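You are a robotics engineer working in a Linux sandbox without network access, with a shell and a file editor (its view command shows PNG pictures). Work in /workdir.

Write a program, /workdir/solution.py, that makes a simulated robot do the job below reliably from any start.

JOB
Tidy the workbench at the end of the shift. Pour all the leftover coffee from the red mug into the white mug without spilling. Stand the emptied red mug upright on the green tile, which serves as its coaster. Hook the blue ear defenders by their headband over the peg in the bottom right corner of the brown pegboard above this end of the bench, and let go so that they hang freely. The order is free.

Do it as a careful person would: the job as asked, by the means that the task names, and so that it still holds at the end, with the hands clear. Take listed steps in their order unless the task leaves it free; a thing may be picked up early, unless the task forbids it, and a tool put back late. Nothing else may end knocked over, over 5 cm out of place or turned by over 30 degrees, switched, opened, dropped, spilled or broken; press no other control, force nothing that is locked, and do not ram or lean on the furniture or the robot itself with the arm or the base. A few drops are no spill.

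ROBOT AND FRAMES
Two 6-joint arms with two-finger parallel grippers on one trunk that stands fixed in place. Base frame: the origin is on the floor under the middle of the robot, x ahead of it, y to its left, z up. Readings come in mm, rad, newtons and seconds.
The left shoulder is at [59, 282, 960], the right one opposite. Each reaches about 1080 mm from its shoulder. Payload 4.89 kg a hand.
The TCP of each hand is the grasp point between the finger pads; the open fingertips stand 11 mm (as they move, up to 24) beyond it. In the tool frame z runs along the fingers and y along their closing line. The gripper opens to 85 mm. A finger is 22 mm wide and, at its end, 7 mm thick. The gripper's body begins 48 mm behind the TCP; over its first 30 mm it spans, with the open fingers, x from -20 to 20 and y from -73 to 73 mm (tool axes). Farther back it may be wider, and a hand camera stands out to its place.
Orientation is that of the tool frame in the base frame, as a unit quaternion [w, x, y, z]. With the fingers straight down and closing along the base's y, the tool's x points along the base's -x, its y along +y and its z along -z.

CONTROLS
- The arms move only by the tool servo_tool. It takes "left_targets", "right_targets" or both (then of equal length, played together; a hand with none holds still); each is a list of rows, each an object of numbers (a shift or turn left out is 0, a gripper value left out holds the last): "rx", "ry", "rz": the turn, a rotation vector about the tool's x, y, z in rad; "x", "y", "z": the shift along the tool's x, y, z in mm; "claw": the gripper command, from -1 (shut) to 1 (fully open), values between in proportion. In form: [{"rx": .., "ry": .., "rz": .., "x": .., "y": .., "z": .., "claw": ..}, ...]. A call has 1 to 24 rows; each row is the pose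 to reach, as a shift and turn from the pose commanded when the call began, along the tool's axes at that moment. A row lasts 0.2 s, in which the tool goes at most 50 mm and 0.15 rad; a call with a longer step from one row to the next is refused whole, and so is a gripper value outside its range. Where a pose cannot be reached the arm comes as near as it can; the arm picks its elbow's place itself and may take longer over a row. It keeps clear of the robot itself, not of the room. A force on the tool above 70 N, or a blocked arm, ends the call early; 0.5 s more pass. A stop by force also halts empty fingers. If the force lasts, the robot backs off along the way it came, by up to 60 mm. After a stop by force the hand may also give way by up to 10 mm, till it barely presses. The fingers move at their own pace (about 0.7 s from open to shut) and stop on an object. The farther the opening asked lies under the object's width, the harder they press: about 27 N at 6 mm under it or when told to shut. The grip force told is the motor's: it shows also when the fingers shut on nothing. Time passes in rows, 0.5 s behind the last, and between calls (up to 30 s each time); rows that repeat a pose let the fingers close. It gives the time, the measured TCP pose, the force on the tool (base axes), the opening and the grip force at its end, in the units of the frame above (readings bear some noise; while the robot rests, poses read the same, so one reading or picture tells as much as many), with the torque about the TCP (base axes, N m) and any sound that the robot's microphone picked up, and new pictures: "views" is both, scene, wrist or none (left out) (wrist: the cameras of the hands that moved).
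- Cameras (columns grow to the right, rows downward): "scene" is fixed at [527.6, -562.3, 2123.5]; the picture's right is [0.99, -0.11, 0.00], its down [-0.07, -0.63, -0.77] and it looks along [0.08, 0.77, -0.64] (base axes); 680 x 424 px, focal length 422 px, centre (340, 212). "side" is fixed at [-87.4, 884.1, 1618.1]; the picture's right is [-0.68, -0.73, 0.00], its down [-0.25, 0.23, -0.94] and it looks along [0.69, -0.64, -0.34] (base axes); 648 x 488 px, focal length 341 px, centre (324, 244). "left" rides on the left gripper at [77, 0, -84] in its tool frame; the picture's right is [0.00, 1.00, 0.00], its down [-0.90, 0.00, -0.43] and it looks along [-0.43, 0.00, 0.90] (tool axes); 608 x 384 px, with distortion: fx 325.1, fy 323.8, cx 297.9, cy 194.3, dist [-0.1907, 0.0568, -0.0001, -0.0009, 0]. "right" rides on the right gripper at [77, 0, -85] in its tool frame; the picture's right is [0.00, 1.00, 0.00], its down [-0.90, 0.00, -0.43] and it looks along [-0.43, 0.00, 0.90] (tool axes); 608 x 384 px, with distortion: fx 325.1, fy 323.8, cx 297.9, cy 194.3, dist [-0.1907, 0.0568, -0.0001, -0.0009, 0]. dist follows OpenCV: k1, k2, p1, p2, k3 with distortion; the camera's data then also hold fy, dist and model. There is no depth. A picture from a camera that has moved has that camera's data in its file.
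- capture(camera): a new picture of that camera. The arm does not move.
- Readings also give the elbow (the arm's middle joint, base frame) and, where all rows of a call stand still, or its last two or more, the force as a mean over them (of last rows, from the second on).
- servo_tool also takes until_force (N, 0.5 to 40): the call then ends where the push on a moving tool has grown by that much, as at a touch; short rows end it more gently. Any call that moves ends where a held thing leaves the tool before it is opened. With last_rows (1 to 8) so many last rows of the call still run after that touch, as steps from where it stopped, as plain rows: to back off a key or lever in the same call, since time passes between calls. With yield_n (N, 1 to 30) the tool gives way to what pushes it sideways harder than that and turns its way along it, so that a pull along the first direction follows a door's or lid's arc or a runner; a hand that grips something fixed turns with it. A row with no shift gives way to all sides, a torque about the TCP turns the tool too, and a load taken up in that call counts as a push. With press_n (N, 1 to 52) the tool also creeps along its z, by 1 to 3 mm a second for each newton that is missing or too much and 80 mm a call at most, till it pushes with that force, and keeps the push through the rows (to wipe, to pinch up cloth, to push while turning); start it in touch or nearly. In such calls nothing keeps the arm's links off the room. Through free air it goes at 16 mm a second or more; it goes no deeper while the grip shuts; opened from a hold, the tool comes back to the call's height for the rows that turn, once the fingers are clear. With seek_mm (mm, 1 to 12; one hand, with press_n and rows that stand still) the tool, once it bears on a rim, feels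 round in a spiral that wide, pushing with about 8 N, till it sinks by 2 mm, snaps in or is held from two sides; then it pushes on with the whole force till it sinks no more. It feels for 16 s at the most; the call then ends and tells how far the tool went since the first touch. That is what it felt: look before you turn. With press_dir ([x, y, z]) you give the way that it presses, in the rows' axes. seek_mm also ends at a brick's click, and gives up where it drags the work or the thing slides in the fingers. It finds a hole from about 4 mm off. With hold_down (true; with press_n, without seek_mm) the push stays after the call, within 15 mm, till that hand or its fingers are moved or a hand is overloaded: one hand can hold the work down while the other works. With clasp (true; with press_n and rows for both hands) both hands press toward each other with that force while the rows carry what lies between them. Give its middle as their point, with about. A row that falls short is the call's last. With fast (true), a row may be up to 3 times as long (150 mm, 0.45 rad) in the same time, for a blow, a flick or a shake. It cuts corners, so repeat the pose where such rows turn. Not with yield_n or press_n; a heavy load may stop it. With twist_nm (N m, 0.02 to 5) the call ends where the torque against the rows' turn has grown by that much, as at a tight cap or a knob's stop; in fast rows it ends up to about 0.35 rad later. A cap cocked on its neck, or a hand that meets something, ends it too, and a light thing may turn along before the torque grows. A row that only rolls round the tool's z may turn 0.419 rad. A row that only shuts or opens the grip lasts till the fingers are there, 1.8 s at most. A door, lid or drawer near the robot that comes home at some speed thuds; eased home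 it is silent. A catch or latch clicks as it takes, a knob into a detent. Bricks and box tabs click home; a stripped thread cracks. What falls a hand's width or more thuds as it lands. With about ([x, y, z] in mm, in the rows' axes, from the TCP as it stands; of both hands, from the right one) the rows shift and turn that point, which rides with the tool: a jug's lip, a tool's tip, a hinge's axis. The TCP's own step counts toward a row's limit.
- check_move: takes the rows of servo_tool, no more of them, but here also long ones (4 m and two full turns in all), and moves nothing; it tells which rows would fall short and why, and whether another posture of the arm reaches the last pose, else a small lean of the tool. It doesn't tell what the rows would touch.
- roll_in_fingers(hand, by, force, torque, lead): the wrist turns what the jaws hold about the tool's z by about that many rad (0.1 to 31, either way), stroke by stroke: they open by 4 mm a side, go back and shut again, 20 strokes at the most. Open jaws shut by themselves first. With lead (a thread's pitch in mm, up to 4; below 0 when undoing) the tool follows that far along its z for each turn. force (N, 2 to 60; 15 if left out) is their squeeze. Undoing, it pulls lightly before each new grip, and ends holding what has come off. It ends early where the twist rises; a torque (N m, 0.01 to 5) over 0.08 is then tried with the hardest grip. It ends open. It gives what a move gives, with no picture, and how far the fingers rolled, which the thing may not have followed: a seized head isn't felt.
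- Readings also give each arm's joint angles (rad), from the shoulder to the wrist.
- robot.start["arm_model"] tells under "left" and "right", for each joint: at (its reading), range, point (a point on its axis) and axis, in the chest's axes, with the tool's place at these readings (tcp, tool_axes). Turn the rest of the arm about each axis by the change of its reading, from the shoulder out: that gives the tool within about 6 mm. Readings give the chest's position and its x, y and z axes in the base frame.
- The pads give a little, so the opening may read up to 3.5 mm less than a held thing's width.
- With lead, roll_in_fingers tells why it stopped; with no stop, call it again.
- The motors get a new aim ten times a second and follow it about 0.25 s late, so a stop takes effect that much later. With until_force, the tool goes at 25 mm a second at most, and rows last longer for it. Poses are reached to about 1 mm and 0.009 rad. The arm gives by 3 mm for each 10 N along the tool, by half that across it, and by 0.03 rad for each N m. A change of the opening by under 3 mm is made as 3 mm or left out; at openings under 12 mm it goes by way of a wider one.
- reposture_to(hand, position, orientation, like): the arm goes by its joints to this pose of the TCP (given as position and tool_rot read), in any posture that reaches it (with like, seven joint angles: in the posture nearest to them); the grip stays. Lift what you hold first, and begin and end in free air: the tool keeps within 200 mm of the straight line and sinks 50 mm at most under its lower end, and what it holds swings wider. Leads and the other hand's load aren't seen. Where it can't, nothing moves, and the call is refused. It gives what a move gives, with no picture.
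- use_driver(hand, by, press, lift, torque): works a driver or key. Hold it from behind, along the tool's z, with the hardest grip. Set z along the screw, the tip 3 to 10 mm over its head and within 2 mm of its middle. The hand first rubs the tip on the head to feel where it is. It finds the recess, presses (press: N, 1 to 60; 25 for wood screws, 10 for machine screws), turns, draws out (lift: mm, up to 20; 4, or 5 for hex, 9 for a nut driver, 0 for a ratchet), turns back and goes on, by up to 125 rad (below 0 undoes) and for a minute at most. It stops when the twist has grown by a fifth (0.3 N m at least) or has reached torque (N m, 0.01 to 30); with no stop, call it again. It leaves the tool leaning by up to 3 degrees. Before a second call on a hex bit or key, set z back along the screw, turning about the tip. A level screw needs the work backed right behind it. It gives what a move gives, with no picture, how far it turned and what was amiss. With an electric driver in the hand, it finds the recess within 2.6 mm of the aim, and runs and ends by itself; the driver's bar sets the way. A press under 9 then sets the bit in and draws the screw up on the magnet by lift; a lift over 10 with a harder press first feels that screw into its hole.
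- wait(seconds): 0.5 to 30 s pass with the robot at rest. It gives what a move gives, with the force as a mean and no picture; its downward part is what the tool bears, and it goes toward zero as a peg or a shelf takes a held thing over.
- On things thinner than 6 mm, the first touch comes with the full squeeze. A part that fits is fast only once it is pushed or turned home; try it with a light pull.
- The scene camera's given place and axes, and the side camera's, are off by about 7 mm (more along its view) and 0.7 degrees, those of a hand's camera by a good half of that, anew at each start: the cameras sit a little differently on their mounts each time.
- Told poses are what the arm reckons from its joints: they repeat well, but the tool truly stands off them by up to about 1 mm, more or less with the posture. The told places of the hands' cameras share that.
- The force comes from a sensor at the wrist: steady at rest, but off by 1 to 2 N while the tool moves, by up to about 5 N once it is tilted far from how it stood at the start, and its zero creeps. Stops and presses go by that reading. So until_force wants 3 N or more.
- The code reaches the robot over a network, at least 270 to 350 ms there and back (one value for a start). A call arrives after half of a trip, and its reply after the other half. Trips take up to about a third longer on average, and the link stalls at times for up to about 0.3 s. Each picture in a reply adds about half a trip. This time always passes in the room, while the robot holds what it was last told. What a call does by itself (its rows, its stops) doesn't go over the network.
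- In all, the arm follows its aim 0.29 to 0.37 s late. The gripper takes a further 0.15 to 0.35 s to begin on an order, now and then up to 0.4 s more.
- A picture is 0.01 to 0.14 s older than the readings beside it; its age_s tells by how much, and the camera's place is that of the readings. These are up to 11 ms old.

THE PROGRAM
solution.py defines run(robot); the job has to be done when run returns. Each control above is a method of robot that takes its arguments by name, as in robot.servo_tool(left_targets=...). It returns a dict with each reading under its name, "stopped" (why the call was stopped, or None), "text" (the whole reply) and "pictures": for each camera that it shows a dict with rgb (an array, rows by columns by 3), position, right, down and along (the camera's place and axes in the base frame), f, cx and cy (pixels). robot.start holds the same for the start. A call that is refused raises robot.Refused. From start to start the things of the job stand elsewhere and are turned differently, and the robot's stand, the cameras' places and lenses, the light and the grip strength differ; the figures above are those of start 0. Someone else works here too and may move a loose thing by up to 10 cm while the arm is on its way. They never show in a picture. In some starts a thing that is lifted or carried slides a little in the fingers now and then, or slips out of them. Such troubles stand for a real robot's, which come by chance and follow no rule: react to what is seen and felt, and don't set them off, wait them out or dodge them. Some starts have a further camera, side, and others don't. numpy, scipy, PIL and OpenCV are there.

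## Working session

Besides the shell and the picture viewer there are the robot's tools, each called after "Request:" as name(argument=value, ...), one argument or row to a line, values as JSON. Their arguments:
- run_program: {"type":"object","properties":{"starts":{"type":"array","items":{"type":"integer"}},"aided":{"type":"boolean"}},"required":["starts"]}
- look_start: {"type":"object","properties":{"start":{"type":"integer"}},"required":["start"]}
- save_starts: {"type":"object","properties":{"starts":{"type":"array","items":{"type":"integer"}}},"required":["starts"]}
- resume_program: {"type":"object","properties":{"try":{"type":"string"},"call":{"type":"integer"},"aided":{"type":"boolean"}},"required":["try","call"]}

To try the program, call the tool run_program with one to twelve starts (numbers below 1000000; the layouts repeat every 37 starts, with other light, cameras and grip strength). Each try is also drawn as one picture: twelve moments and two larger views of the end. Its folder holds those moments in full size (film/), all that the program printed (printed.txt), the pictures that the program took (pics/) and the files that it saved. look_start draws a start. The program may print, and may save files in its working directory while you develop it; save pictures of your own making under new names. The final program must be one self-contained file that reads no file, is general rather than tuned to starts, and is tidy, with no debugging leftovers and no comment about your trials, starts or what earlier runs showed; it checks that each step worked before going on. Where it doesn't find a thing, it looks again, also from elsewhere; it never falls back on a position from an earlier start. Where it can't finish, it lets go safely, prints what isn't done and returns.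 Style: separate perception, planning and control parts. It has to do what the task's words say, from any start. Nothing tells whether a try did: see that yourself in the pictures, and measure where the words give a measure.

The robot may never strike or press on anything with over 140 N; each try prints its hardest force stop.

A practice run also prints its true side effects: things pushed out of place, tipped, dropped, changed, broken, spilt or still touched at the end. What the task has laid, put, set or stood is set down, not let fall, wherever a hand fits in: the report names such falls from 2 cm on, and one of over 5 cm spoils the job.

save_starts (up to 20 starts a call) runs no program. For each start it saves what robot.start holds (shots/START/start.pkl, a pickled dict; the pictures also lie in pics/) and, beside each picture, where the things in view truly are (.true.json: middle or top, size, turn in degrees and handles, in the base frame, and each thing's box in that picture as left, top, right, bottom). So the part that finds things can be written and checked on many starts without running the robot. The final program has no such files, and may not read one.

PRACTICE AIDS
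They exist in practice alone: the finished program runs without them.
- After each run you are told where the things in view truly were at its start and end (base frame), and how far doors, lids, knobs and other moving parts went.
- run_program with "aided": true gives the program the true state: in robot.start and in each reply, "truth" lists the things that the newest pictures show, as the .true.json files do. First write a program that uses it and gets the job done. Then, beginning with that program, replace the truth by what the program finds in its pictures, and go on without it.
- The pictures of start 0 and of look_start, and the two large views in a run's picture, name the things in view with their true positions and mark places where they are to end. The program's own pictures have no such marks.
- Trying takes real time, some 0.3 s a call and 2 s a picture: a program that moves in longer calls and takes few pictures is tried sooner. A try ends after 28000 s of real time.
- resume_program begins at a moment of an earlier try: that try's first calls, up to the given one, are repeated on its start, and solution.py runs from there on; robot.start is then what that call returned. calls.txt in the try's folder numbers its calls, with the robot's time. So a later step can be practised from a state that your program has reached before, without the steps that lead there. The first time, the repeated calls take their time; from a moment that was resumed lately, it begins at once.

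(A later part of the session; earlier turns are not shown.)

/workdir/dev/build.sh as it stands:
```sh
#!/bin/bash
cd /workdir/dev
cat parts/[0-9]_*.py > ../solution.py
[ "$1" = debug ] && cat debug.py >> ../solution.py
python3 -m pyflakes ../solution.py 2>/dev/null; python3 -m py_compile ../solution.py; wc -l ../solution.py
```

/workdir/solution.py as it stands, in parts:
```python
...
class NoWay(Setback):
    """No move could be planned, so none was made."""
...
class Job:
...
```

```bash
cd /workdir/dev; cat parts/2_see.py
```

```text
# ======================================================================================
# Perception
# ======================================================================================

# Everything is found by its edges. outline(eye) gives, in the thing's own frame, points on an
# outline as seen from eye and outward normals that stand square to the lines of sight. colour
# names a map of the picture that is about 1 higher just inside the outline than just outside.
# slack is how far (mm) the outline may lie off the real edge.
Edge = namedtuple("Edge", "colour outline slack", defaults=[2.0])

# The ways in which a fit may move a thing, as rows of (shift, rotation) in its own frame.
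SLIDE_X, SLIDE_Y, SLIDE_Z, TURN_X, TURN_Y, TURN_Z = np.diag([1, 1, 1, 0.02, 0.02, 0.02])
SURE, CLEAR = 0.62, 0.8     # how well an outline must show for a thing to count as seen, and as seen clearly


def grey_balance(picture):
    """Gains for the three colours that make the wall, which fills much of the picture, neutral."""
    logs = np.log(cv2.blur(picture["rgb"].astype(np.float32), (7, 7)).reshape(-1, 3) + 1)
    light = logs[logs[:, 1] > np.percentile(logs[:, 1], 30)]
    warmth = light[:, 0] - light[:, 2]
    wall = light[abs(warmth - np.percentile(warmth, 25)) < 0.1]
    return np.exp(np.median(wall[:, 1:2] - wall, axis=0))


def colour_maps(rgb):
    logs = np.log(cv2.GaussianBlur(rgb.astype(np.float32), (0, 0), 0.7) + 10)
    red, green, blue = logs.transpose(2, 0, 1)

    def ramp(values, low, high):
        return np.clip((values - low) / (high - low), 0, 1)

    brown, dark = ramp(red - blue, 0.14, 0.42), -logs.max(-1) / 0.45
    return {"white": logs.min(-1) / 0.6 - np.minimum(red - green, 0.55) / 0.3,
            "dark": dark, "black": dark - ramp(red - blue, 0.05, 0.3), "brown": brown, "grey": 1 - brown,
            "red": ramp(red - green, 0.36, 0.6), "blue": ramp(blue - red, 0.06, 0.36),
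            "green": ramp(np.minimum(green - red, 2 * (green - blue) + 0.1), -0.03, 0.15),
            "shade": -np.exp(logs).mean(-1) / 70}


def camera_pose(picture):
    return frame(picture["right"], picture["along"], picture["position"])


class View:
    """A picture of a hand camera, as colour maps that can be read at places in the room."""

    def __init__(self, picture, correction=np.eye(4), gains=None):
        self.picture = picture
        self.pose = camera_pose(picture) @ correction
        self.eye = spot(self.pose)
        self.gains = grey_balance(picture) if gains is None else gains
        self.maps = colour_maps(picture["rgb"] * self.gains)

    def project(self, points):
        picture = self.picture
        local = ((points - self.eye) @ self.pose[:3, :3]).astype(np.float32)
        depth = np.maximum(local[..., 2], 1e-2)
        u, v = np.clip(local[..., 0] / depth, -3, 3), np.clip(local[..., 1] / depth, -3, 3)
        k1, k2, p1, p2 = picture["dist"][:4]
        r2 = u * u + v * v
        gain = 1 + r2 * (k1 + k2 * r2) + 2 * (p1 * v + p2 * u)
        pixels = np.stack([(u * gain + p2 * r2) * picture["f"] + picture["cx"],
                           (v * gain + p1 * r2) * picture["fy"] + picture["cy"]], -1)
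        return np.where(local[..., 2:] > 1, pixels, -99).astype(np.float32)

    def read(self, colour, points):
        """The map's values at these points; NaN where they are hidden or out of the picture."""
        pixels = self.project(points).reshape(-1, points.shape[-2], 2)
        values = cv2.remap(self.maps[colour], pixels, None, cv2.INTER_LINEAR, borderValue=np.nan)
        return values.reshape(points.shape[:-1])

    def hide(self, pose, solids):
        """Blank out what lies behind convex solids, each given by points in the frame of the pose."""
        hidden = np.zeros(self.picture["rgb"].shape[:2], np.uint8)
        for points in solids:
            cv2.fillConvexPoly(hidden, cv2.convexHull(self.project(placed(pose, points)).astype(np.int32)), 1)
        for values in self.maps.values():
            values[hidden > 0] = np.nan

    def outline(self, edge, pose):
        points, normals = edge.outline(placed(inv(pose), self.eye)[0])
        return placed(pose, points), normals @ pose[:3, :3].T

    def pixel_size(self, points):
        return norm(points - self.eye, axis=-1, keepdims=True) / self.picture["f"]

    def contrast(self, colour, points, across):
        return self.read(colour, points - across) - self.read(colour, points + across)


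# ---- outlines

def crease(points, tangents, outwards, eye):
    """An outline along an edge that stays put on the thing."""
    normals = unit(np.cross(tangents, points - eye))
    return points, normals * np.sign(dot(normals, outwards))[:, None]


def polyline(vertices, facing, step, eye):
    """An outline along straight edges that run anticlockwise round the facing direction."""
    points, tangents = [], []
    for a, b in zip(np.array(vertices[:-1], float), np.array(vertices[1:], float)):
        count = max(1, round(norm(b - a) / step))
        points += [a + (b - a) * (index + 0.5) / count for index in range(count)]
        tangents += [b - a] * count
    return crease(np.array(points), np.array(tangents), np.cross(tangents, facing), eye)


def skyline(solid, count, eye):
    """The outline of a convex solid, given by points on it."""
    middle = solid.mean(0)
    local = (solid - eye) @ frame(X + 0.1 * Y, middle - eye)[:3, :3]
    flat = local[:, :2] / np.maximum(local[:, 2:], 1)
    hull = cv2.convexHull(flat.astype(np.float32), returnPoints=False)[:, 0]
    hull = np.r_[hull, hull[0]]
    way = np.r_[0, np.cumsum(norm(np.diff(flat[hull], axis=0), axis=1))]
    stations = (np.arange(count)[:, None] + [0.2, 0.5, 0.8]) / count * way[-1]
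    before, points, after = np.stack([np.interp(stations.T, way, values) for values in solid[hull].T], -1)
    return crease(points, after - before, points - middle, eye)


def joined(*outlines):
    return tuple(np.vstack(parts) for parts in zip(*outlines))


def finger_solids(opening):
    """Boxes round the pads and their links, in the tool frame."""
    reach = shift([0, opening / 2, 0.26 * (FULL_OPENING - opening)])
    solids = [placed(reach, corners([-12, -0.8, -30], [12, 13, 12])),
              placed(reach, corners([-15, -1, -65], [15, 28, -29]))]
    return solids + [solid * [1, -1, 1] for solid in solids]


RING = outward(np.arange(0, 360, 7.5))
RECTANGLE = np.array([[1, 1], [-1, 1], [-1, -1], [1, -1], [1, 1]]) / 2
MUG_SOLID = np.vstack([radius * RING + height * Z for radius, height in ((37.5, 1), (40.3, MUG_HEIGHT - 1))])
ROLL_SOLID = np.vstack([ROLL_RADIUS * RING, ROLL_RADIUS * RING + ROLL_HEIGHT * Z])
MUG_AND_HANDLE = [MUG_SOLID * [1.03, 1.03, 1.02], corners([35, -9, 8], [80, 9, 90])]
SEAM = 28.5             # from the ear defenders' middle to where a cushion meets its blue shell
SHELL_RING = np.roll(RING * [*CUP_AXES, 0], 1, axis=1)
SHELL_SOLID = np.vstack([depth * X + size * SHELL_RING for depth, size in (
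    (SEAM, 1), (33, 1), (44, 0.92), (52.5, 0.78), (58, 0.55), (61, 0.3), (62, 0.05))])


def lining_outline(eye):
    """Where the red mug's white lining ends at the rim."""
    return crease(38.4 * RING + (MUG_HEIGHT - 0.4) * Z, np.cross(Z, RING), RING, eye)


def mug_outline(eye):
    return skyline(MUG_SOLID, 56, eye)


def roll_outline(eye):
    return skyline(ROLL_SOLID, 56, eye)


def handle_outline(eye):
    arc = np.array([[47, 0, 81], [52, 0, 81], [57, 0, 79], [61, 0, 76], [65, 0, 71], [68, 0, 64]], float)
    normals = unit(np.cross(np.gradient(arc, axis=0), arc - eye))
    return joined((arc + 7 * normals, normals), (arc - 7 * normals, -normals))


def tile_outline(eye):
    return skyline(corners(-TILE_SIZE * [0.5, 0.5, -0.2], TILE_SIZE * [0.5, 0.5, 1]), 56, eye)


def shells_outline(eye):
    """Both blue shells: the rounded skyline, and the seam where it faces the eye."""
    outlines = []
    for side in (1, -1):
        points, normals = skyline(SHELL_SOLID * [side, 1, 1], 44, eye)
        rounded = abs(points[:, 0]) > SEAM + 1
        seam = side * SEAM * X + SHELL_RING
        facing = dot(unit(SHELL_RING), unit(eye - seam)) > 0.15
        outlines += [(points[rounded], normals[rounded]),
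                     crease(seam[facing], np.cross(X, SHELL_RING / [1, *CUP_AXES ** 2])[facing], -side * X, eye)]
    return joined(*outlines)


def band_outline(eye):
    """The headband's outer skyline."""
    radial = outward(np.linspace(10, 170, 25))
    middle = radial * (BAND_RADIUS + 3) + (BAND_APEX - BAND_RADIUS) * Y
    edge = middle + np.where(dot(radial, eye - middle) < 0, 15.5, -15.5)[:, None] * np.sign(eye[2]) * Z
    return crease(edge, np.cross(Z, radial), radial, eye)


def plate_outline(eye):
    return polyline(np.c_[np.full(5, -1), RECTANGLE * (PLATE_SIZE + 2) + [0, PRONG_DROP]], X, 3, eye)


def board_outline(eye):
    """The pegboard's edges, from its bottom right corner."""
    return polyline([450 * Z, 0 * Z, 550 * Y], X, 15, eye)


def pads_outline(eye):
    """The tips of the fully open fingers."""
    half = FULL_OPENING / 2
    tip = np.array([[9.5, half + 6, 9.5], [9.5, half + 0.7, 9.5], [5, half, 10.5], [-7, half, 10.3],
                    [-10.4, half, 4], [-10.5, half, -18]])
    sight = np.array([10, half, 0]) - eye
    return joined(*(polyline(points, -mirror[1] * sight * mirror, 1.5, eye)
                    for mirror in np.array([[1, 1, 1], [1, -1, 1]])
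                    for points in (tip[:2] * mirror, tip[2:4] * mirror, tip[4:] * mirror)))


EDGES = {RED: [Edge("white", lining_outline, 0.7)], WHITE: [Edge("white", mug_outline)],
         TILE: [Edge("green", tile_outline)], ROLL: [Edge("white", roll_outline, 4.0)],
         DEFENDERS: [Edge("blue", shells_outline, 3.0), Edge("black", band_outline, 3.0)]}
PLATE, BOARD, PADS = [Edge("grey", plate_outline)], [Edge("brown", board_outline)], [Edge("shade", pads_outline)]


# ---- matching outlines

def support(contrasts, share=0.6):
    """How well an outline shows, from 0 to 1; less if under that share of it is in view."""
    seen = np.isfinite(contrasts).sum(-1)
    return np.nansum(np.clip(contrasts, 0, 1), -1) / np.maximum(seen, share * contrasts.shape[-1])


def contrasts_along(view, edges, pose):
    contrasts = []
    for edge in edges:
        points, normals = view.outline(edge, pose)
        across = normals * np.maximum(edge.slack, 2.2 * view.pixel_size(points))
        contrasts.append(view.contrast(edge.colour, points, across))
    return np.concatenate(contrasts)


def match(view, edges, pose, share=0.6):
    return support(contrasts_along(view, edges, pose), share)


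def scan(view, edges, seeds, offsets, count=4, share=0.6):
    """The best few poses among the seeds, each shifted by whichever offset suits it best."""
    results = []
    for seed in seeds:
        points, normals = view.outline(edges[0], seed)
        scores = support(view.contrast(edges[0].colour, points + offsets[:, None], 4.5 * normals), share)
        results.append((scores.max(), shift(offsets[scores.argmax()]) @ seed))
    return [pose for score, pose in sorted(results, key=lambda result: -result[0])[:count] if score > 0.3]


def fit(views, edges, pose, freedoms, spans=(7, 4, 2.5, 2)):
    """Move a pose within its freedoms until its outlines lie on the edges in the pictures."""
    freedoms = np.array(freedoms)
    for span in spans:
        rows, misses, weights = [], [], []
        for view, edge in product(views, edges):
            points, normals = view.outline(edge, pose)
            size = view.pixel_size(points)
            steps = np.maximum(span, 2 * size) * np.linspace(-1, 1, 41)
            slopes = view.contrast(edge.colour, points[:, None] + steps[..., None] * normals[:, None],
                                   1.2 * (size * normals)[:, None])
            slopes = np.nan_to_num(slopes) * np.isfinite(slopes).all(1, keepdims=True)
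            strength = slopes.max(1)
            peak = np.maximum(slopes - 0.8 * strength[:, None], 0) + 1e-9
            misses.append(dot(peak, steps) / peak.sum(1))
            weights.append(np.clip(strength - 0.15, 0, 0.5) * 2)
            local, turned = placed(inv(pose), points), normals @ pose[:3, :3]
            rows.append(np.c_[turned, np.cross(local, turned)] @ freedoms.T)
        rows, misses, weights = np.vstack(rows), np.concatenate(misses), np.concatenate(weights)
        move, trust = np.zeros(len(freedoms)), weights
        for _ in range(6):
            move = np.linalg.solve((rows.T * trust) @ rows + 0.1 * np.eye(len(move)), (rows.T * trust) @ misses)
            trust = weights / (1 + ((misses - rows @ move) / (0.25 * span)) ** 2) ** 2
        twist = move @ freedoms
        pose = pose @ shift(twist[:3]) @ spin(twist[3:])
    return pose


def surest(view, edges, poses, share=0.6, least=SURE, last=None):
    """The pose whose outlines show best, if they show well enough; in doubt, the one nearer to the last."""
    best, best_score = None, 0
    for pose in poses:
        score = match(view, edges, pose, share)
        doubt = 0 if last is None else min(0.1, apart(pose, last)[0] / 150)
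        if score > least and score - doubt > best_score:
            best, best_score = pose, score - doubt
    return best


def freedoms_in(pose, *freedoms):
    """Freedoms along and about the axes of a frame that has this pose in the thing's frame."""
    shifts, turns = np.hsplit(np.array(freedoms).reshape(-1, 3).dot(pose[:3, :3].T).reshape(-1, 6), 2)
    return np.c_[shifts + np.cross(spot(pose), turns), turns]


def lattice(reach, step, axes=(X, Y)):
    steps = np.arange(-reach, reach + 0.1, step)
    return np.array(list(product(steps, repeat=len(axes)))) @ np.array(axes)


# ---- the camera, the pegboard and the peg

def camera_correction(pictures, mount):
    """The correction to the told camera pose that puts the open fingertips where they show."""
    brightest = np.max([picture["rgb"] for picture in pictures], axis=0)
    view = View({**pictures[-1], "rgb": brightest})
    tool = view.pose @ inv(mount)
    seeds = tool @ shift(np.outer((-12, -6, 0, 6, 12), mount[:3, 2]))
    freedoms = freedoms_in(mount, SLIDE_X, SLIDE_Y, SLIDE_Z, TURN_Z)
    seen = surest(view, PADS, [fit([view], PADS, seed, freedoms, (4, 3, 2, 1, 1))
                               for seed in scan(view, PADS, seeds, lattice(12, 2, view.pose[:3, :2].T))])
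    return None if seen is None else inv(view.pose) @ tool @ inv(seen) @ view.pose


def sight_corner(view):
    """The direction from the camera to the pegboard's bottom right corner, if it is in view."""
    ahead = outward(heading(view.pose[:3, 2]))
    right, down = np.meshgrid(np.linspace(-1.3, 1.3, 651), np.linspace(-0.8, 0.9, 426))
    rays = ahead + right[..., None] * np.cross(ahead, Z) - down[..., None] * Z
    brown = view.read("brown", view.eye + 1000 * rays)
    mask = cv2.morphologyEx((brown > 0.5).astype(np.uint8), cv2.MORPH_OPEN, np.ones((5, 5)))
    _, labels, stats, _ = cv2.connectedComponentsWithStats(mask)
    for label in 1 + np.argsort(-stats[1:, cv2.CC_STAT_AREA]):
        rows, columns = np.nonzero(labels == label)
        if len(rows) < 2500:
            break
        column = int(np.percentile(columns, 99.7))
        row = rows[abs(columns - column) < 6].max()
        beside = brown[max(row - 50, 0):row, column + 6:column + 30]
        below = brown[row + 8:row + 24, column - 20:column]
        if down[rows.min(), 0] < -0.1 and all(wall.size and (wall < 0.5).mean() > 0.7 for wall in (beside, below)):
            return unit(rays[row, column])
    return None


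def crossing(eyes, rays):
    """The point nearest to all lines of sight, and by how much the worst of them misses it."""
    across = np.eye(3) - np.einsum("ni,nj->nij", rays, rays)
    point = np.linalg.solve(across.sum(0) + 1e-9 * np.eye(3), np.einsum("nij,nj->i", across, eyes))
    return point, norm(np.einsum("nij,nj->ni", across, point - np.array(eyes)), axis=1).max()


def fit_board(views, board, *freedoms):
    return fit(views, BOARD, board, [SLIDE_X, SLIDE_Y, SLIDE_Z, TURN_Z / 4, *freedoms], (20, 12, 6, 4))


def refine_board(views, board):
    """The board hangs plumb, but shows askew by as much as the camera sits askew."""
    askew = fit_board(views, fit_board(views, board), TURN_X / 4)
    return shift(spot(askew)) @ turn(Z, heading(askew[:3, 0]))


def find_board(views):
    """The pose of the pegboard's bottom right corner, from views taken at different places."""
    sights = [(view, sight_corner(view)) for view in views]
    for (first, ray), (second, other_ray) in combinations([sight for sight in sights if sight[1] is not None], 2):
        corner, miss = crossing([first.eye, second.eye], np.array([ray, other_ray]))
        ranges = dot(corner - first.eye, ray), dot(corner - second.eye, other_ray)
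        if miss > 20 or norm(first.eye - second.eye) < 300 or min(ranges) < 300 or norm(corner[:2]) > 1500:
            continue
        fits = [fit_board([first, second], seed)
                for seed in shift(corner) @ turn(Z, heading(ray + other_ray) + np.arange(-75, 76, 5))]
        scores = [match(first, BOARD, pose, 0.4) + match(second, BOARD, pose, 0.4) for pose in fits]
        if max(scores) > 2 * SURE:
            return fits[np.argmax(scores)]
    return None


def find_peg(views, board):
    """The pose of the peg nearest to the pegboard's corner, from views taken at different places."""
    seeds = board @ shift([[0, left, up] for left, up in product(range(30, 200, 60), range(30, 480, 60))])
    sights = [(view, spot(fit([view], PLATE, seed, [SLIDE_Y, SLIDE_Z])))
              for view in views for seed in scan(view, PLATE, seeds, lattice(30, 3, board[:3, 1:3].T), 6)]
    pegs = []
    for (first, place), (second, other_place) in combinations(sights, 2):
        eyes = np.array([first.eye, second.eye])
        point, miss = crossing(eyes, unit(np.array([place, other_place]) - eyes))
        if norm(first.eye - second.eye) > 80 and miss < 5 and abs(placed(inv(board), point)[0, 0]) < 30:
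            peg = fit([first, second], PLATE, shift(point - spot(board)) @ board, [SLIDE_X, SLIDE_Y, SLIDE_Z], (3, 2))
            score = min(match(first, PLATE, peg), match(second, PLATE, peg))
            if score > SURE:
                pegs.append((score - norm(spot(peg) - spot(board)) / 300, peg))
    return max(pegs, key=lambda option: option[0])[1] if pegs else None


# ---- the things

def handle_yaw(view, mug, colour):
    """The heading of the mug's handle, if it shows."""
    handle = [Edge(colour, handle_outline)]
    poses = mug @ turn(Z, np.arange(0, 360, 3))
    scores = [match(view, handle, pose) for pose in poses]
    return heading(poses[np.argmax(scores), :3, 0]) if max(scores) > 0.48 else None


def is_red(view, mug):
    """Whether the mug's wall or its handle shows red."""
    near_side = MUG_RADIUS * outward(heading(view.eye - spot(mug)) + np.arange(-30, 31, 10))
    wall = spot(mug) + near_side[:, None] + np.outer(np.arange(25, 90, 8), Z)
    return support(np.fmax.reduce(view.read("red", wall), 1)) > 0.6 or handle_yaw(view, mug, "red") is not None


def round_candidates(view, name, places, last):
    seeds = scan(view, EDGES[name], shift(places), lattice(30, 5), 6, 0.5) + ([] if last is None else [last])
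    return [fit([view], EDGES[name], seed, [SLIDE_X, SLIDE_Y]) for seed in seeds]


def find_mug(view, name, places, last):
    """The mugs are told apart by their colour, unless one stands where it was last seen."""
    def is_meant(pose):
        return last is not None and apart(pose, last)[0] < 25 or is_red(view, pose) == (name == RED)

    mug = surest(view, EDGES[name], filter(is_meant, round_candidates(view, name, places, last)))
    if mug is None:
        return None
    yaw = handle_yaw(view, mug, "red" if name == RED else "white")
    if yaw is None:
        yaw = 0.0 if last is None else heading(last[:3, 0])
    return resting(name, spot(mug), yaw)


def find_flat(view, name, places, last, share):
    """The pose, to within a half turn, of the tile or of the ear defenders' shells."""
    edges = EDGES[name][:1]
    around = places[:, None] + lattice(63, 9) + (60 if name == DEFENDERS else 8) * Z
    places = places[np.nansum(view.read(edges[0].colour, around), 1) > 10]
    seeds = [resting(name, place, yaw) for place, yaw in product(places, range(0, 180, 10))]
    seeds = scan(view, edges, seeds, lattice(30, 5), 6, share) + ([] if last is None else [last])
    return surest(view, edges, [settle(view, name, seed) for seed in seeds], share, last=last)


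def settle(view, name, pose):
    """Fit a thing's pose by sliding and turning it on the bench."""
    level = inv(resting(name, 0 * Z, 0))
    return fit([view], EDGES[name][:1], pose, freedoms_in(shift(-spot(level)) @ level, SLIDE_X, SLIDE_Y, TURN_Z))


def find_defenders(view, places, last, share):
    """The headband is on the side where more of it shows; in doubt, where it was last seen."""
    shells = find_flat(view, DEFENDERS, places, last, share)
    if shells is None:
        return None
    half_turn = shift(spot(shells)) @ turn(Z, 180) @ shift(-spot(shells))
    poses = [shells, settle(view, DEFENDERS, half_turn @ shells)]
    return max(poses, key=lambda pose: support(contrasts_along(view, EDGES[DEFENDERS][1:], pose), 1)
               + 0.2 * (last is not None and apart(pose, last)[1] < 90))


def find(view, name, places, last=None, share=0.5):
    """The pose of a thing that rests within 30 mm of one of these places, if that share of it shows."""
    if name == TILE:
        return find_flat(view, name, places, last, share)
    if name == ROLL:
        return surest(view, EDGES[name], round_candidates(view, name, places, last))
    if name == DEFENDERS:
        return find_defenders(view, places, last, share)
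    return find_mug(view, name, places, last)


def has_gone(view, name, pose):
    """Whether a thing is missing from this pose, going by the little of it that is in view."""
    contrasts = contrasts_along(view, EDGES[name], fit([view], EDGES[name], pose, [SLIDE_X, SLIDE_Y]))
    return np.isfinite(contrasts).mean() > 0.1 and support(contrasts, 0.1) < 0.4


def find_held(view, tool, load):
    """The pose of a thing in the fingers, which may have slid between the pads and swung about them."""
    edges, expected = EDGES[load.name], tool @ inv(load.grasp)
    swung = tool @ turn(Y, np.arange(-20, 21, 5)) @ inv(load.grasp)
    seeds = [expected] + [seed for reach in (21, 54)
                          for seed in scan(view, edges, swung, lattice(reach, 3, tool[:3, [0, 2]].T), 6, 0.5)]
    rocking, least = ([], 0.47) if load.name == RED else ([TURN_X / 8, TURN_Z / 8], SURE)
    freedoms = freedoms_in(load.grasp, SLIDE_X, SLIDE_Y, SLIDE_Z, TURN_Y, *rocking)
    fits = [fit([view], edges, seed, freedoms, (5, 3, 2, 1.5, 1.2, 1.2)) for seed in seeds]
    scores = [match(view, edges, pose, 0.5) - 0.005 * apart(pose, expected)[1] for pose in fits]
    return surest(view, edges, [fits[np.argmax(scores)]], 0.5, least)


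def find_hanging(view, peg):
    """The pose of the ear defenders if they hang on the peg."""
    edges = EDGES[DEFENDERS]
    seeds = scan(view, edges, [hanging(peg)], lattice(18, 3, peg[:3, :3].T))
    freedoms = [SLIDE_X, SLIDE_Y, SLIDE_Z, TURN_X / 3, TURN_Y / 3, TURN_Z]
    return surest(view, edges, [fit([view], edges, seed, freedoms, (9, 7, 4, 2.5, 2)) for seed in seeds], 0.5)


def coffee_shows(view, mug, lip):
    """Whether a dark stream runs down the tipped mug's lining to the lip with this heading."""
    lining = [placed(mug, 35 * outward(lip + off) + np.outer(MUG_HEIGHT - np.arange(4, 25, 2), Z))
              for off in np.arange(-60, 61, 4)]
    darkness = np.median(np.nan_to_num(view.read("dark", np.array(lining)), nan=-99), axis=1)
    seen = darkness[darkness > -99]
    return darkness[10:-10].max() > np.percentile(seen, 30) + 1.5 if len(seen) else False
```

```bash
cd /workdir; ls; ls -d */037* 2>/dev/null; ls tries 2>/dev/null | tail -30; cat dev/debug.py
```

```text
__pycache__
dev
pics
runs
shots
solution.py
start0
runs/037_start83
runs/037_start84
runs/037_start85
runs/037_start86
runs/037_start87
runs/037_start88
runs/037_start89
runs/037_start90
runs/037_start91
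runs/037_start92
runs/037_start93
runs/037_start94


# ---------------------------------------------------------------- development logging
import pickle, time, traceback
np.set_printoptions(precision=1, suppress=True, linewidth=200)
_TRACE = open("trace.txt", "w")
_print = print


def print(*a, **k):
    _print(*a, **k)
    if "file" not in k:
        _say("PRINT", *a)


_LOG, _STATE = [], {"truth": None, "t": 0, "n": 0}


def _say(*a):
    print(f"[{_STATE['t']:.0f}s #{_STATE['n']}]", *a, file=_TRACE, flush=True)


def _p(T):
    return "None" if T is None else f"{spot(T)} yaw {heading(T[:3, 0]):.0f}"


def _true(name):
    th = _STATE["truth"] or []
    key = {RED: "mug", WHITE: "mug", TILE: "subway tile", DEFENDERS: "ear defenders"}.get(name)
    return [t for t in th if t["name"] == key]


def _err(name, T):
    if T is None or not _true(name):
        return ""
    c = placed(T, {RED: [18.5, 0, 47.5], WHITE: [18.5, 0, 47.5], TILE: [0, 0, 4], DEFENDERS: [0, 46.6, 7.7]}[name])[0]
    t = min(_true(name), key=lambda t: norm(t["centre"] - c))
    o = f"ERR {c - t['centre']} yaw {wrapped((heading(T[:3, 0]) - t['yaw']) * (1 + (name == TILE))) / (1 + (name == TILE)):.0f} tilt {t['tilt']}"
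    if name == DEFENDERS:
        o += f" handle@{placed(inv(T), t['handles'][0])[0]}"
    return o


def _pack(v):
    if isinstance(v, View):
        return dict(view=True, picture=v.picture, pose=v.pose, gains=v.gains, hidden=np.packbits(np.isnan(v.maps["white"])))
    if isinstance(v, Load):
        return ("load", v.name, v.grasp)
    if isinstance(v, list):
        return [_pack(x) for x in v]
    return v


def _wrap(name, show):
    f = globals()[name]

    def g(*a):
        t = time.process_time(); r = f(*a)
        _LOG.append(dict(f=name, args=[_pack(x) for x in a], result=r, truth=_STATE["truth"], n=_STATE["n"]))
        _say(name, show(r, *a), f"{time.process_time() - t:.1f}s")
        return r
    globals()[name] = g


_wrap("find", lambda r, v, n, *a: f"{n} {_p(r)} " + ("" if r is None else f"{match(v, EDGES[n], r):.2f} ") + _err(n, r))
_wrap("find_held", lambda r, v, tool, l: "None" if r is None else f"{l.name} {match(v, EDGES[l.name], r):.2f} d {spot(inv(tool) @ r) - spot(inv(l.grasp))} rot {np.degrees(rotvec(inv(tool) @ r @ l.grasp))} " + _err(l.name, r))
_wrap("find_hanging", lambda r, v, peg: "None" if r is None else f"{match(v, EDGES[DEFENDERS], r):.2f} apex {placed(inv(peg) @ r, BAND_APEX * Y)[0]} cups {spot(inv(peg) @ r)} " + _err(DEFENDERS, r))
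_wrap("find_board", lambda r, v: _p(r))
_wrap("fit_board", lambda r, v, b: _p(r)) if 0 else None
_wrap("find_peg", lambda r, v, b: _p(r) + " board " + _p(b))
_wrap("camera_correction", lambda r, *a: "None" if r is None else f"{spot(r)} {np.degrees(rotvec(r))}")
_wrap("has_gone", lambda r, v, n, T: f"{r} {match(v, EDGES[n], fit([v], EDGES[n], T, [SLIDE_X, SLIDE_Y]), 0.1):.2f} seen {np.isfinite(contrasts_along(v, EDGES[n], T)).mean():.2f}")
_wrap("coffee_shows", lambda r, *a: r)


class _Robot:
    def __init__(self, robot):
        self._r, self.start, self.Refused = robot, robot.start, robot.Refused

    def __getattr__(self, name):
        def call(**k):
            r = getattr(self._r, name)(**k)
            _STATE["n"] += 1
            if name == "check_move":
                if "fall short" in r["text"]:
                    _say("   VETO", r["text"][:200])
                return r
            _STATE["t"] = r.get("time_s", _STATE["t"])
            if name == "capture":
                _STATE["truth"] = r.get("truth")
            side = "left" if "left_targets" in k else "right"
            if name == "reposture_to":
                _say("   reposture", k, r[k["hand"] + "_position"], r[k["hand"] + "_joint angles"], r["stopped"])
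            if name == "servo_tool" and (r["stopped"] or "out of reach" in r["text"] or "until_force" in k or "claw" in k[side + "_targets"][0]):
                _say("  ", {x: y for x, y in k.items() if "targets" not in x}, r[side + "_position"], "F", r[side + "_contact_force"], "w", r[side + "_gripper_width"], str(r["stopped"])[:110], [x for x in r["text"].split("\n") if "out of reach" in x])
            return r
        return call


_go = Job.go


def _go2(self, choose, *a):
    t = time.process_time()

    def c(*b):
        plan = choose(*b)
        ch = plan.choice
        if isinstance(ch, np.ndarray):
            ch = f"at {spot(ch)} z {ch[:3, 2].round(2).tolist()}"
        _say("go", self.hand.side, choose.__name__, spot(plan.poses[0]), ch, f"plan {time.process_time() - t:.1f}s")
        return plan
    return _go(self, c, *a)


Job.go = _go2
_run = run


def run(robot):
    try:
        _run(_Robot(robot))
    except Exception:
        print(traceback.format_exc())
    _say("end")
    pickle.dump(_LOG, open("log.pkl", "wb"))
```

```bash
cd /workdir/runs; for s in 89 91; do echo == $s; grep -n "PRINT" 037_start$s/trace.txt; awk '/go .* hang /{f=1} f{print} /find_hanging/{exit}' 037_start$s/trace.txt | cut -c1-230; done
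```

```text
== 89
48:[133s #65] PRINT Trying again: the headband did not come to bear on the peg.
108:[313s #152] PRINT All done.
[86s #49] go left hang [ 866.6  292.5 1509.1] (12, 0) plan 0.4s
[107s #54] find_held ear defenders 0.83 d [ 1.3 -1.3 -0.4] rot [-0.2  0.9  0. ]  0.3s
[110s #56] find_held ear defenders 0.85 d [-0.2  0.3  0. ] rot [-0.2  0.1 -0. ]  0.4s
[118s #58]    {'until_force': 6} [967.2, 293.5, 1509.8] F [1.5, -0.9, -2.3] w 51.5 stopped in row 13 (left hand): the force on the tool changed by as much as was asked; the commanded pose now l []
[118s #59] find_held ear defenders 0.84 d [-0.8  1.1  0.8] rot [-0.3 -5.4  0.3]  0.4s
[123s #61]    {'until_force': 4} [964.4, 291.9, 1479.9] F [2.0, -0.4, -1.9] w 51.1 stopped in row 13 (left hand): the force on the tool changed by as much as was asked; the commanded pose now l []
[123s #62] find_held ear defenders 0.78 d [-0.6 -0.8  0.1] rot [0.1 0.6 0.4]  0.3s
[123s #63] find_held ear defenders 0.80 d [0.  0.1 0. ] rot [-0.1 -1.8  0.4]  0.4s
[133s #65]    {'until_force': 6} [861.1, 292.1, 1514.6] F [3.3, -1.6, -2.5] w 51.1 None []
[133s #65] PRINT Trying again: the headband did not come to bear on the peg.
[133s #66] go left hang [ 866.   293.1 1510.2] (8, 0) plan 0.3s
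[135s #68] find_held ear defenders 0.82 d [ 0.1 -0.1 -0. ] rot [-0.3 -0.7  0.4]  0.3s
[138s #70] find_held ear defenders 0.87 d [-0.7  0.2 -0.3] rot [-0.3  1.2  0.2]  0.4s
[146s #72]    {'until_force': 6} [966.1, 292.7, 1511.2] F [2.6, -1.4, -2.9] w 51.1 stopped in row 13 (left hand): the force on the tool changed by as much as was asked; the commanded pose now l []
[146s #73] find_held ear defenders 0.85 d [ 0.3 -0.2  0.2] rot [ 0.2 -0.1  0.2]  0.3s
[151s #75]    {'until_force': 4} [963.6, 293.4, 1479.0] F [2.6, -0.5, -1.8] w 51.1 stopped in row 13 (left hand): the force on the tool changed by as much as was asked; the commanded pose now l []
[151s #76] find_held ear defenders 0.84 d [-0.3  0.   0.2] rot [ 0.1 -0.1  0.2]  0.3s
[154s #77]    {} [963.4, 293.4, 1479.3] F [2.5, -1.0, -0.2] w 61.6 None []
[157s #79] find_hanging 0.90 apex [-27.9  -2.    6.7] cups [ -42.7    6.6 -129.2]  0.0s
== 91
42:[112s #53] PRINT Trying again: the headband did not come to bear on the peg.
102:[298s #141] PRINT All done.
[72s #40] go left hang [ 870.5  344.  1517.3] (12, 0) plan 0.5s
[94s #45] find_held ear defenders 0.88 d [-0.  -0.3  0. ] rot [ 0.2 -0.   0.4]  0.4s
[97s #47] find_held ear defenders 0.86 d [ 0.  -0.2 -0. ] rot [0.1 0.5 0.2]  0.3s
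[102s #49]    {'until_force': 6} [944.4, 344.8, 1518.2] F [0.3, 4.1, -0.6] w 51.2 stopped in row 4 (left hand): the force on the tool changed by as much as was asked; the commanded pose now li []
[102s #50] find_held ear defenders 0.84 d [ 0.1 -0.2  0.4] rot [0.1 0.9 0. ]  0.4s
[102s #51] find_held ear defenders 0.82 d [ 1.5 -0.2 -0.6] rot [ 0.1  0.3 -0. ]  0.4s
[112s #53]    {'until_force': 6} [840.7, 344.4, 1528.3] F [1.6, 3.3, -1.1] w 51.2 None []
[112s #53] PRINT Trying again: the headband did not come to bear on the peg.
[112s #54] go left hang [ 870.8  344.8 1518.8] (12, 0) plan 0.3s
[114s #56] find_held ear defenders 0.88 d [-0.7 -0.1  0.9] rot [ 0.1  8.3 -0. ]  0.4s
[118s #58] find_held ear defenders 0.84 d [-0.5  0.   0.2] rot [ 0.1  0.1 -0.1]  0.4s
[125s #60]    {'until_force': 6} [968.8, 345.0, 1515.8] F [-0.3, 4.0, -0.6] w 51.2 stopped in row 13 (left hand): the force on the tool changed by as much as was asked; the commanded pose now l []
[125s #61] find_held ear defenders 0.83 d [ 0.  -0.1 -0. ] rot [-0.  -0.9 -0.2]  0.4s
[132s #63]    {'until_force': 4} [962.0, 343.8, 1479.2] F [2.0, 3.5, 0.4] w 51.2 stopped in row 15 (left hand): the force on the tool changed by as much as was asked; the commanded pose now l []
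[132s #64] find_held ear defenders 0.83 d [ 0.1 -0.  -0.6] rot [-0.  -0.1 -0.1]  0.4s
[134s #65]    {} [962.0, 343.8, 1479.3] F [1.4, 4.1, 0.7] w 61.2 None []
[138s #67] find_hanging 0.90 apex [-30.5  -0.7   5.9] cups [ -43.4    0.2 -130.5]  0.0s
```

```bash
cd /workdir/runs; cat 037_start92/printed.txt | cut -c1-250; tail -40 037_start92/trace.txt | cut -c1-200; cat ../dev/slides.py; cd ../dev; python slides.py 037 | tail -40
```

```text
Trying again: the left arm was stopped in row 11 (left hand): the held thing left the tool; the commanded pose is now the measured one.
Trying again: not to be seen on the bench: red mug.
Trying again: not to be seen on the bench: red mug.
Trying again: not to be seen on the bench: red mug.
Trying again: not to be seen on the bench: red mug.
Trying again: not to be seen on the bench: red mug.
Trying again: not to be seen on the bench: red mug.
Trying again: not to be seen on the bench: red mug.
Trying again: not to be seen on the bench: red mug.
Giving up on this step: not to be seen on the bench: red mug.
Not done: pouring the coffee; standing the red mug on the tile.
[370s #184] go left look_down [ 551.6  346.7 1254.6] at [ 551.6  346.7 1254.6] z [-0.31, -0.11, -0.94] plan 0.1s
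[374s #186] find red mug None  0.3s
[374s #187] go left look_down [ 788.1  369.  1254.6] at [ 788.1  369.  1254.6] z [0.17, -0.29, -0.94] plan 0.1s
[381s #189] find red mug None  0.3s
[381s #189] PRINT Trying again: not to be seen on the bench: red mug.
[381s #190] go left look_down [ 723.1  325.  1114.6] at [ 723.1  325.  1114.6] z [-0.17, -0.29, -0.94] plan 0.2s
[386s #192] find white mug [701.3 287.2 860. ] yaw 72 0.98  0.2s
[386s #193] go left look_down [ 668.2  524.6 1254.6] at [ 668.2  524.6 1254.6] z [-0.06, -0.33, -0.94] plan 0.2s
[390s #195] find red mug None  0.3s
[390s #196] go left look_down [ 681.8  219.4 1254.6] at [ 681.8  219.4 1254.6] z [-0.17, -0.29, -0.94] plan 0.1s
[396s #198] find red mug None  0.3s
[396s #199] go left look_down [ 551.6  346.7 1254.6] at [ 551.6  346.7 1254.6] z [-0.31, -0.11, -0.94] plan 0.2s
[400s #201] find red mug None  0.3s
[400s #202] go left look_down [ 788.1  369.  1254.6] at [ 788.1  369.  1254.6] z [0.17, -0.29, -0.94] plan 0.1s
[406s #204] find red mug None  0.3s
[406s #204] PRINT Trying again: not to be seen on the bench: red mug.
[406s #205] go left look_down [ 723.3  325.4 1114.6] at [ 723.3  325.4 1114.6] z [-0.17, -0.29, -0.94] plan 0.2s
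[411s #207] find white mug [701.3 287.3 860. ] yaw 72 0.97  0.2s
[411s #208] go left look_down [ 668.2  524.6 1254.6] at [ 668.2  524.6 1254.6] z [-0.06, -0.33, -0.94] plan 0.2s
[416s #210] find red mug None  0.3s
[416s #211] go left look_down [ 681.8  219.4 1254.6] at [ 681.8  219.4 1254.6] z [-0.17, -0.29, -0.94] plan 0.1s
[421s #213] find red mug None  0.3s
[421s #214] go left look_down [ 551.6  346.7 1254.6] at [ 551.6  346.7 1254.6] z [-0.31, -0.11, -0.94] plan 0.1s
[426s #216] find red mug None  0.3s
[426s #217] go left look_down [ 788.1  369.  1254.6] at [ 788.1  369.  1254.6] z [0.17, -0.29, -0.94] plan 0.1s
[432s #219] find red mug None  0.3s
[432s #219] PRINT Trying again: not to be seen on the bench: red mug.
[432s #220] go left look_down [ 723.3  325.4 1114.6] at [ 723.3  325.4 1114.6] z [-0.17, -0.29, -0.94] plan 0.1s
[437s #222] find white mug [700.9 286.9 860. ] yaw 72 0.97  0.2s
[437s #223] go left look_down [ 668.2  524.6 1254.6] at [ 668.2  524.6 1254.6] z [-0.06, -0.33, -0.94] plan 0.2s
[441s #225] find red mug None  0.3s
[441s #226] go left look_down [ 681.8  219.4 1254.6] at [ 681.8  219.4 1254.6] z [-0.17, -0.29, -0.94] plan 0.1s
[446s #228] find red mug None  0.3s
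[446s #229] go left look_down [ 551.6  346.7 1254.6] at [ 551.6  346.7 1254.6] z [-0.31, -0.11, -0.94] plan 0.1s
[451s #231] find red mug None  0.4s
[451s #232] go left look_down [ 788.1  369.  1254.6] at [ 788.1  369.  1254.6] z [0.17, -0.29, -0.94] plan 0.2s
[457s #234] find red mug None  0.3s
[457s #234] PRINT Giving up on this step: not to be seen on the bench: red mug.
[457s #234] PRINT Not done: pouring the coffee; standing the red mug on the tile.
[457s #234] end
import re,sys,glob,numpy as np
for d in sorted(sum([glob.glob(f'/workdir/runs/{int(a):03d}_*') for a in sys.argv[1:]],[])):
    out=[];low={}
    for l in open(d+'/trace.txt'):
        m=re.match(r'\[(\d+)s #(\d+)\] find_held (red mug|ear defenders) ([\d.]+) d \[(.*?)\] rot \[(.*?)\].*?(tilt \d+)?( handle.*)? [\d.]+s',l)
        if m:
            v=np.array(m[5].split(),float);r=np.array(m[6].split(),float);low[m[3][0]]=min(low.get(m[3][0],1),float(m[4]))
            if np.linalg.norm(v)>4.5 or np.linalg.norm(r)>7:out.append(f'{m[1]}s {m[3][:3]} {v} r{r[1]:.0f} {m[7]}')
        elif 'find_held None' in l or 'has_gone True' in l or 'coffee_shows True' in l or 'VETO' in l or 'out of reach' in l or 'Trying' in l or 'Giving' in l or 'find_hanging None' in l:out.append(l.strip()[:110])
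    print(d.split('/')[-1],low,' | '.join(out))
037_start83 {'e': 0.74, 'r': 0.69} 68s ear [ 2.1 -0.4  6.5] r5 None | 73s ear [-0.9  1.6  0.7] r-8 None | 86s ear [ 2.3  0.1 -0.2] r10 None
037_start84 {'e': 0.74, 'r': 0.75} 
037_start85 {'e': 0.81, 'r': 0.7} 64s ear [-0.8  1.7 -0.5] r-8 None | 85s ear [11.   0.6  7.9] r-6 None | 88s ear [-0.8 -0.2  0.8] r15 None
037_start86 {'e': 0.71, 'r': 0.75} 
037_start87 {'e': 0.8, 'r': 0.73} 
037_start88 {'e': 0.8, 'r': 0.78} 
037_start89 {'e': 0.78, 'r': 0.8} [133s #65] PRINT Trying again: the headband did not come to bear on the peg.
037_start90 {'e': 0.76, 'r': 0.73} 81s ear [ 4.4 -1.4  8.7] r3 None
037_start91 {'e': 0.82, 'r': 0.64} [112s #53] PRINT Trying again: the headband did not come to bear on the peg. | 114s ear [-0.7 -0.1  0.9] r8 None
037_start92 {'e': 0.81, 'r': 1} 95s ear [1.7 0.5 5.1] r2 None | [210s #97] PRINT Trying again: the left arm was stopped in row 11 (left hand): the held thing left the tool; t | [250s #115] PRINT Trying again: not to be seen on the bench: red mug. | [269s #127] PRINT Trying again: not to be seen on the bench: red mug. | [287s #139] PRINT Trying again: not to be seen on the bench: red mug. | [330s #159] PRINT Trying again: not to be seen on the bench: red mug. | [356s #174] PRINT Trying again: not to be seen on the bench: red mug. | [381s #189] PRINT Trying again: not to be seen on the bench: red mug. | [406s #204] PRINT Trying again: not to be seen on the bench: red mug. | [432s #219] PRINT Trying again: not to be seen on the bench: red mug. | [457s #234] PRINT Giving up on this step: not to be seen on the bench: red mug.
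037_start93 {'e': 0.76, 'r': 0.64} 215s red [-4.3  0.2  1.8] r-0 None | 233s red [-5.5 -0.   0.5] r-0 None | 271s red [ 5.   0.  -1.3] r1 None | 285s red [-7.6  0.1 -1.5] r-3 None
037_start94 {'e': 0.79, 'r': 0.69} 
```

```bash
cd /workdir/dev; ./build.sh debug; cat >> ../solution.py <<'EOF'


_orig_mug = Job.empty_and_stand_mug
_count = [0]


def _forced(self):
    _count[0] += 1
    if _count[0] == 1:
        raise NoWay("forced test of the arm change")
    return _orig_mug(self)


Job.empty_and_stand_mug = _forced
EOF
python -m py_compile ../solution.py
```

```text
1866 ../solution.py
```

Request:
run_program(
  starts=[84,86,87,88,94,79],
)

```text
start 84: the program ran to its end; ended at 233 s after 116 calls; force stops 0; side effects: none; picture: runs/043_start84/film.png
truly, at the start (base frame, mm): mug middle [588.0, 139.0, 907.0], turned 81.0 degrees; mug middle [718.0, 327.0, 907.0], turned 5.0 degrees; subway tile middle [772.0, 88.0, 864.0], turned 87.0 degrees; ear defenders middle [419.0, 360.0, 901.0], turned 154.0 degrees; bottom right south pegboard hook top [995.0, 332.0, 1602.0], turned -90.0 degrees; dust mask middle [691.0, -463.0, 1228.0], turned -94.0 degrees; safety goggles middle [884.0, -497.0, 1233.0], turned -84.0 degrees; dust mask middle [737.0, -239.0, 862.0], turned -80.0 degrees
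truly, at the end (base frame, mm): mug middle [785.0, 99.0, 915.0], turned 33.0 degrees; mug middle [718.0, 327.0, 907.0], turned 5.0 degrees; subway tile middle [772.0, 88.0, 864.0], turned 87.0 degrees; ear defenders middle [982.0, 333.0, 1518.0], turned -90.0 degrees; bottom right south pegboard hook top [995.0, 332.0, 1602.0], turned -90.0 degrees; edge banding roll middle [882.0, 250.0, 871.0], turned -90.0 degrees; dust mask middle [737.0, -239.0, 862.0], turned -80.0 degrees
truly, parts that move: edge iron switch slides from 0 (shut) to 12 (open) mm: 0 at the start, 0 to 0 on the way, 0 at the end
Trying again: forced test of the arm change.
All done.

start 86: the program ran to its end; ended at 233 s after 114 calls; force stops 0; side effects: none; picture: runs/043_start86/film.png
truly, at the start (base frame, mm): mug middle [419.0, 159.0, 907.0], turned 39.0 degrees; mug middle [592.0, 237.0, 907.0], turned 5.0 degrees; subway tile middle [721.0, 110.0, 864.0], turned 28.0 degrees; ear defenders middle [449.0, 425.0, 901.0], turned -9.0 degrees; bottom right south pegboard hook top [995.0, 382.0, 1602.0], turned -90.0 degrees; dust mask middle [691.0, -413.0, 1228.0], turned -94.0 degrees; safety goggles middle [884.0, -447.0, 1233.0], turned -84.0 degrees; dust mask middle [737.0, -189.0, 862.0], turned -80.0 degrees
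truly, at the end (base frame, mm): mug middle [737.0, 113.0, 915.0], turned -2.0 degrees; mug middle [592.0, 237.0, 907.0], turned 5.0 degrees; subway tile middle [721.0, 110.0, 864.0], turned 28.0 degrees; ear defenders middle [982.0, 384.0, 1518.0], turned -89.0 degrees; bottom right south pegboard hook top [995.0, 382.0, 1602.0], turned -90.0 degrees; edge banding roll middle [800.0, 262.0, 871.0], turned -90.0 degrees; dust mask middle [737.0, -189.0, 862.0], turned -80.0 degrees
truly, parts that move: edge iron switch slides from 0 (shut) to 12 (open) mm: 0 at the start, 0 to 0 on the way, 0 at the end
Trying again: forced test of the arm change.
All done.

start 87: the program ran to its end; ended at 267 s after 126 calls; force stops 0; side effects: none; picture: runs/043_start87/film.png
truly, at the start (base frame, mm): mug middle [471.0, 51.0, 907.0], turned -113.0 degrees; mug middle [769.0, 270.0, 907.0], turned -91.0 degrees; subway tile middle [766.0, 42.0, 864.0], turned -5.0 degrees; ear defenders middle [551.0, 249.0, 901.0], turned -68.0 degrees; bottom right south pegboard hook top [995.0, 332.0, 1602.0], turned -90.0 degrees; dust mask middle [691.0, -463.0, 1228.0], turned -94.0 degrees; safety goggles middle [884.0, -497.0, 1233.0], turned -84.0 degrees; dust mask middle [737.0, -239.0, 862.0], turned -80.0 degrees
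truly, at the end (base frame, mm): mug middle [769.0, 24.0, 915.0], turned -83.0 degrees; mug middle [769.0, 270.0, 907.0], turned -91.0 degrees; subway tile middle [766.0, 42.0, 864.0], turned -5.0 degrees; ear defenders middle [982.0, 334.0, 1518.0], turned -90.0 degrees; bottom right south pegboard hook top [995.0, 332.0, 1602.0], turned -90.0 degrees; edge banding roll middle [896.0, 250.0, 871.0], turned -90.0 degrees; dust mask middle [691.0, -463.0, 1228.0], turned -94.0 degrees; dust mask middle [737.0, -239.0, 862.0], turned -80.0 degrees
truly, parts that move: edge iron switch slides from 0 (shut) to 12 (open) mm: 0 at the start, 0 to 0 on the way, 0 at the end
Trying again: forced test of the arm change.
Trying again: there is no clear way to take the red mug.
All done.

start 88: the program ran to its end; ended at 308 s after 150 calls; force stops 0; side effects: none; picture: runs/043_start88/film.png
truly, at the start (base frame, mm): mug middle [541.0, 138.0, 907.0], turned 66.0 degrees; mug middle [660.0, 337.0, 907.0], turned 129.0 degrees; subway tile middle [769.0, 122.0, 864.0], turned -159.0 degrees; ear defenders middle [455.0, 381.0, 901.0], turned 176.0 degrees; bottom right south pegboard hook top [995.0, 382.0, 1602.0], turned -90.0 degrees; dust mask middle [691.0, -413.0, 1228.0], turned -94.0 degrees; safety goggles middle [884.0, -447.0, 1233.0], turned -84.0 degrees; dust mask middle [737.0, -189.0, 862.0], turned -80.0 degrees
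truly, at the end (base frame, mm): mug middle [783.0, 135.0, 915.0], turned 46.0 degrees; mug middle [660.0, 337.0, 907.0], turned 129.0 degrees; subway tile middle [769.0, 122.0, 864.0], turned -159.0 degrees; ear defenders middle [983.0, 385.0, 1518.0], turned -90.0 degrees; bottom right south pegboard hook top [995.0, 382.0, 1602.0], turned -90.0 degrees; edge banding roll middle [881.0, 300.0, 871.0], turned -90.0 degrees; dust mask middle [691.0, -413.0, 1228.0], turned -94.0 degrees; edge iron plug middle [962.0, 550.0, 1030.0], turned -90.0 degrees; dust mask middle [737.0, -189.0, 862.0], turned -80.0 degrees
truly, parts that move: edge iron switch slides from 0 (shut) to 12 (open) mm: 0 at the start, 0 to 0 on the way, 0 at the end
Trying again: forced test of the arm change.
Trying again: there is no clear way to stand the mug.
All done.

start 94: the program ran to its end; ended at 325 s after 149 calls; force stops 0; side effects: none; picture: runs/043_start94/film.png
truly, at the start (base frame, mm): mug middle [410.0, 107.0, 907.0], turned 177.0 degrees; mug middle [839.0, 64.0, 907.0], turned -65.0 degrees; subway tile middle [678.0, 45.0, 864.0], turned 5.0 degrees; ear defenders middle [571.0, 270.0, 901.0], turned -113.0 degrees; bottom right south pegboard hook top [995.0, 332.0, 1602.0], turned -90.0 degrees; dust mask middle [691.0, -463.0, 1228.0], turned -94.0 degrees; safety goggles middle [884.0, -497.0, 1233.0], turned -84.0 degrees; dust mask middle [737.0, -239.0, 862.0], turned -80.0 degrees
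truly, at the end (base frame, mm): mug middle [692.0, 34.0, 915.0], turned -41.0 degrees; mug middle [839.0, 64.0, 907.0], turned -64.0 degrees; subway tile middle [678.0, 45.0, 864.0], turned 5.0 degrees; ear defenders middle [983.0, 335.0, 1518.0], turned -90.0 degrees; bottom right south pegboard hook top [995.0, 332.0, 1602.0], turned -90.0 degrees; dust mask middle [691.0, -463.0, 1228.0], turned -94.0 degrees; edge banding roll middle [862.0, 250.0, 871.0], turned -90.0 degrees; dust mask middle [737.0, -239.0, 862.0], turned -80.0 degrees
truly, parts that move: edge iron switch slides from 0 (shut) to 12 (open) mm: 0 at the start, 0 to 0 on the way, 0 at the end
Trying again: forced test of the arm change.
Trying again: there is no clear way to take the red mug.
All done.

start 79: the program ran to its end; ended at 297 s after 139 calls; force stops 0; side effects: none; picture: runs/043_start79/film.png
truly, at the start (base frame, mm): mug middle [360.0, -184.0, 907.0], turned 120.0 degrees; mug middle [560.0, -358.0, 907.0], turned -63.0 degrees; subway tile middle [480.0, -439.0, 864.0], turned -45.0 degrees; ear defenders middle [545.0, -37.0, 901.0], turned -8.0 degrees; bottom right south pegboard hook top [938.0, -469.0, 1602.0], turned -135.0 degrees
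truly, at the end (base frame, mm): mug middle [484.0, -454.0, 915.0], turned -68.0 degrees; mug middle [560.0, -358.0, 907.0], turned -63.0 degrees; subway tile middle [480.0, -439.0, 864.0], turned -45.0 degrees; ear defenders middle [931.0, -460.0, 1518.0], turned -135.0 degrees; bottom right south pegboard hook top [938.0, -469.0, 1602.0], turned -135.0 degrees; edge banding roll middle [699.0, -432.0, 871.0], turned -135.0 degrees; dust mask middle [352.0, -691.0, 862.0], turned -125.0 degrees
Trying again: forced test of the arm change.
All done.
```

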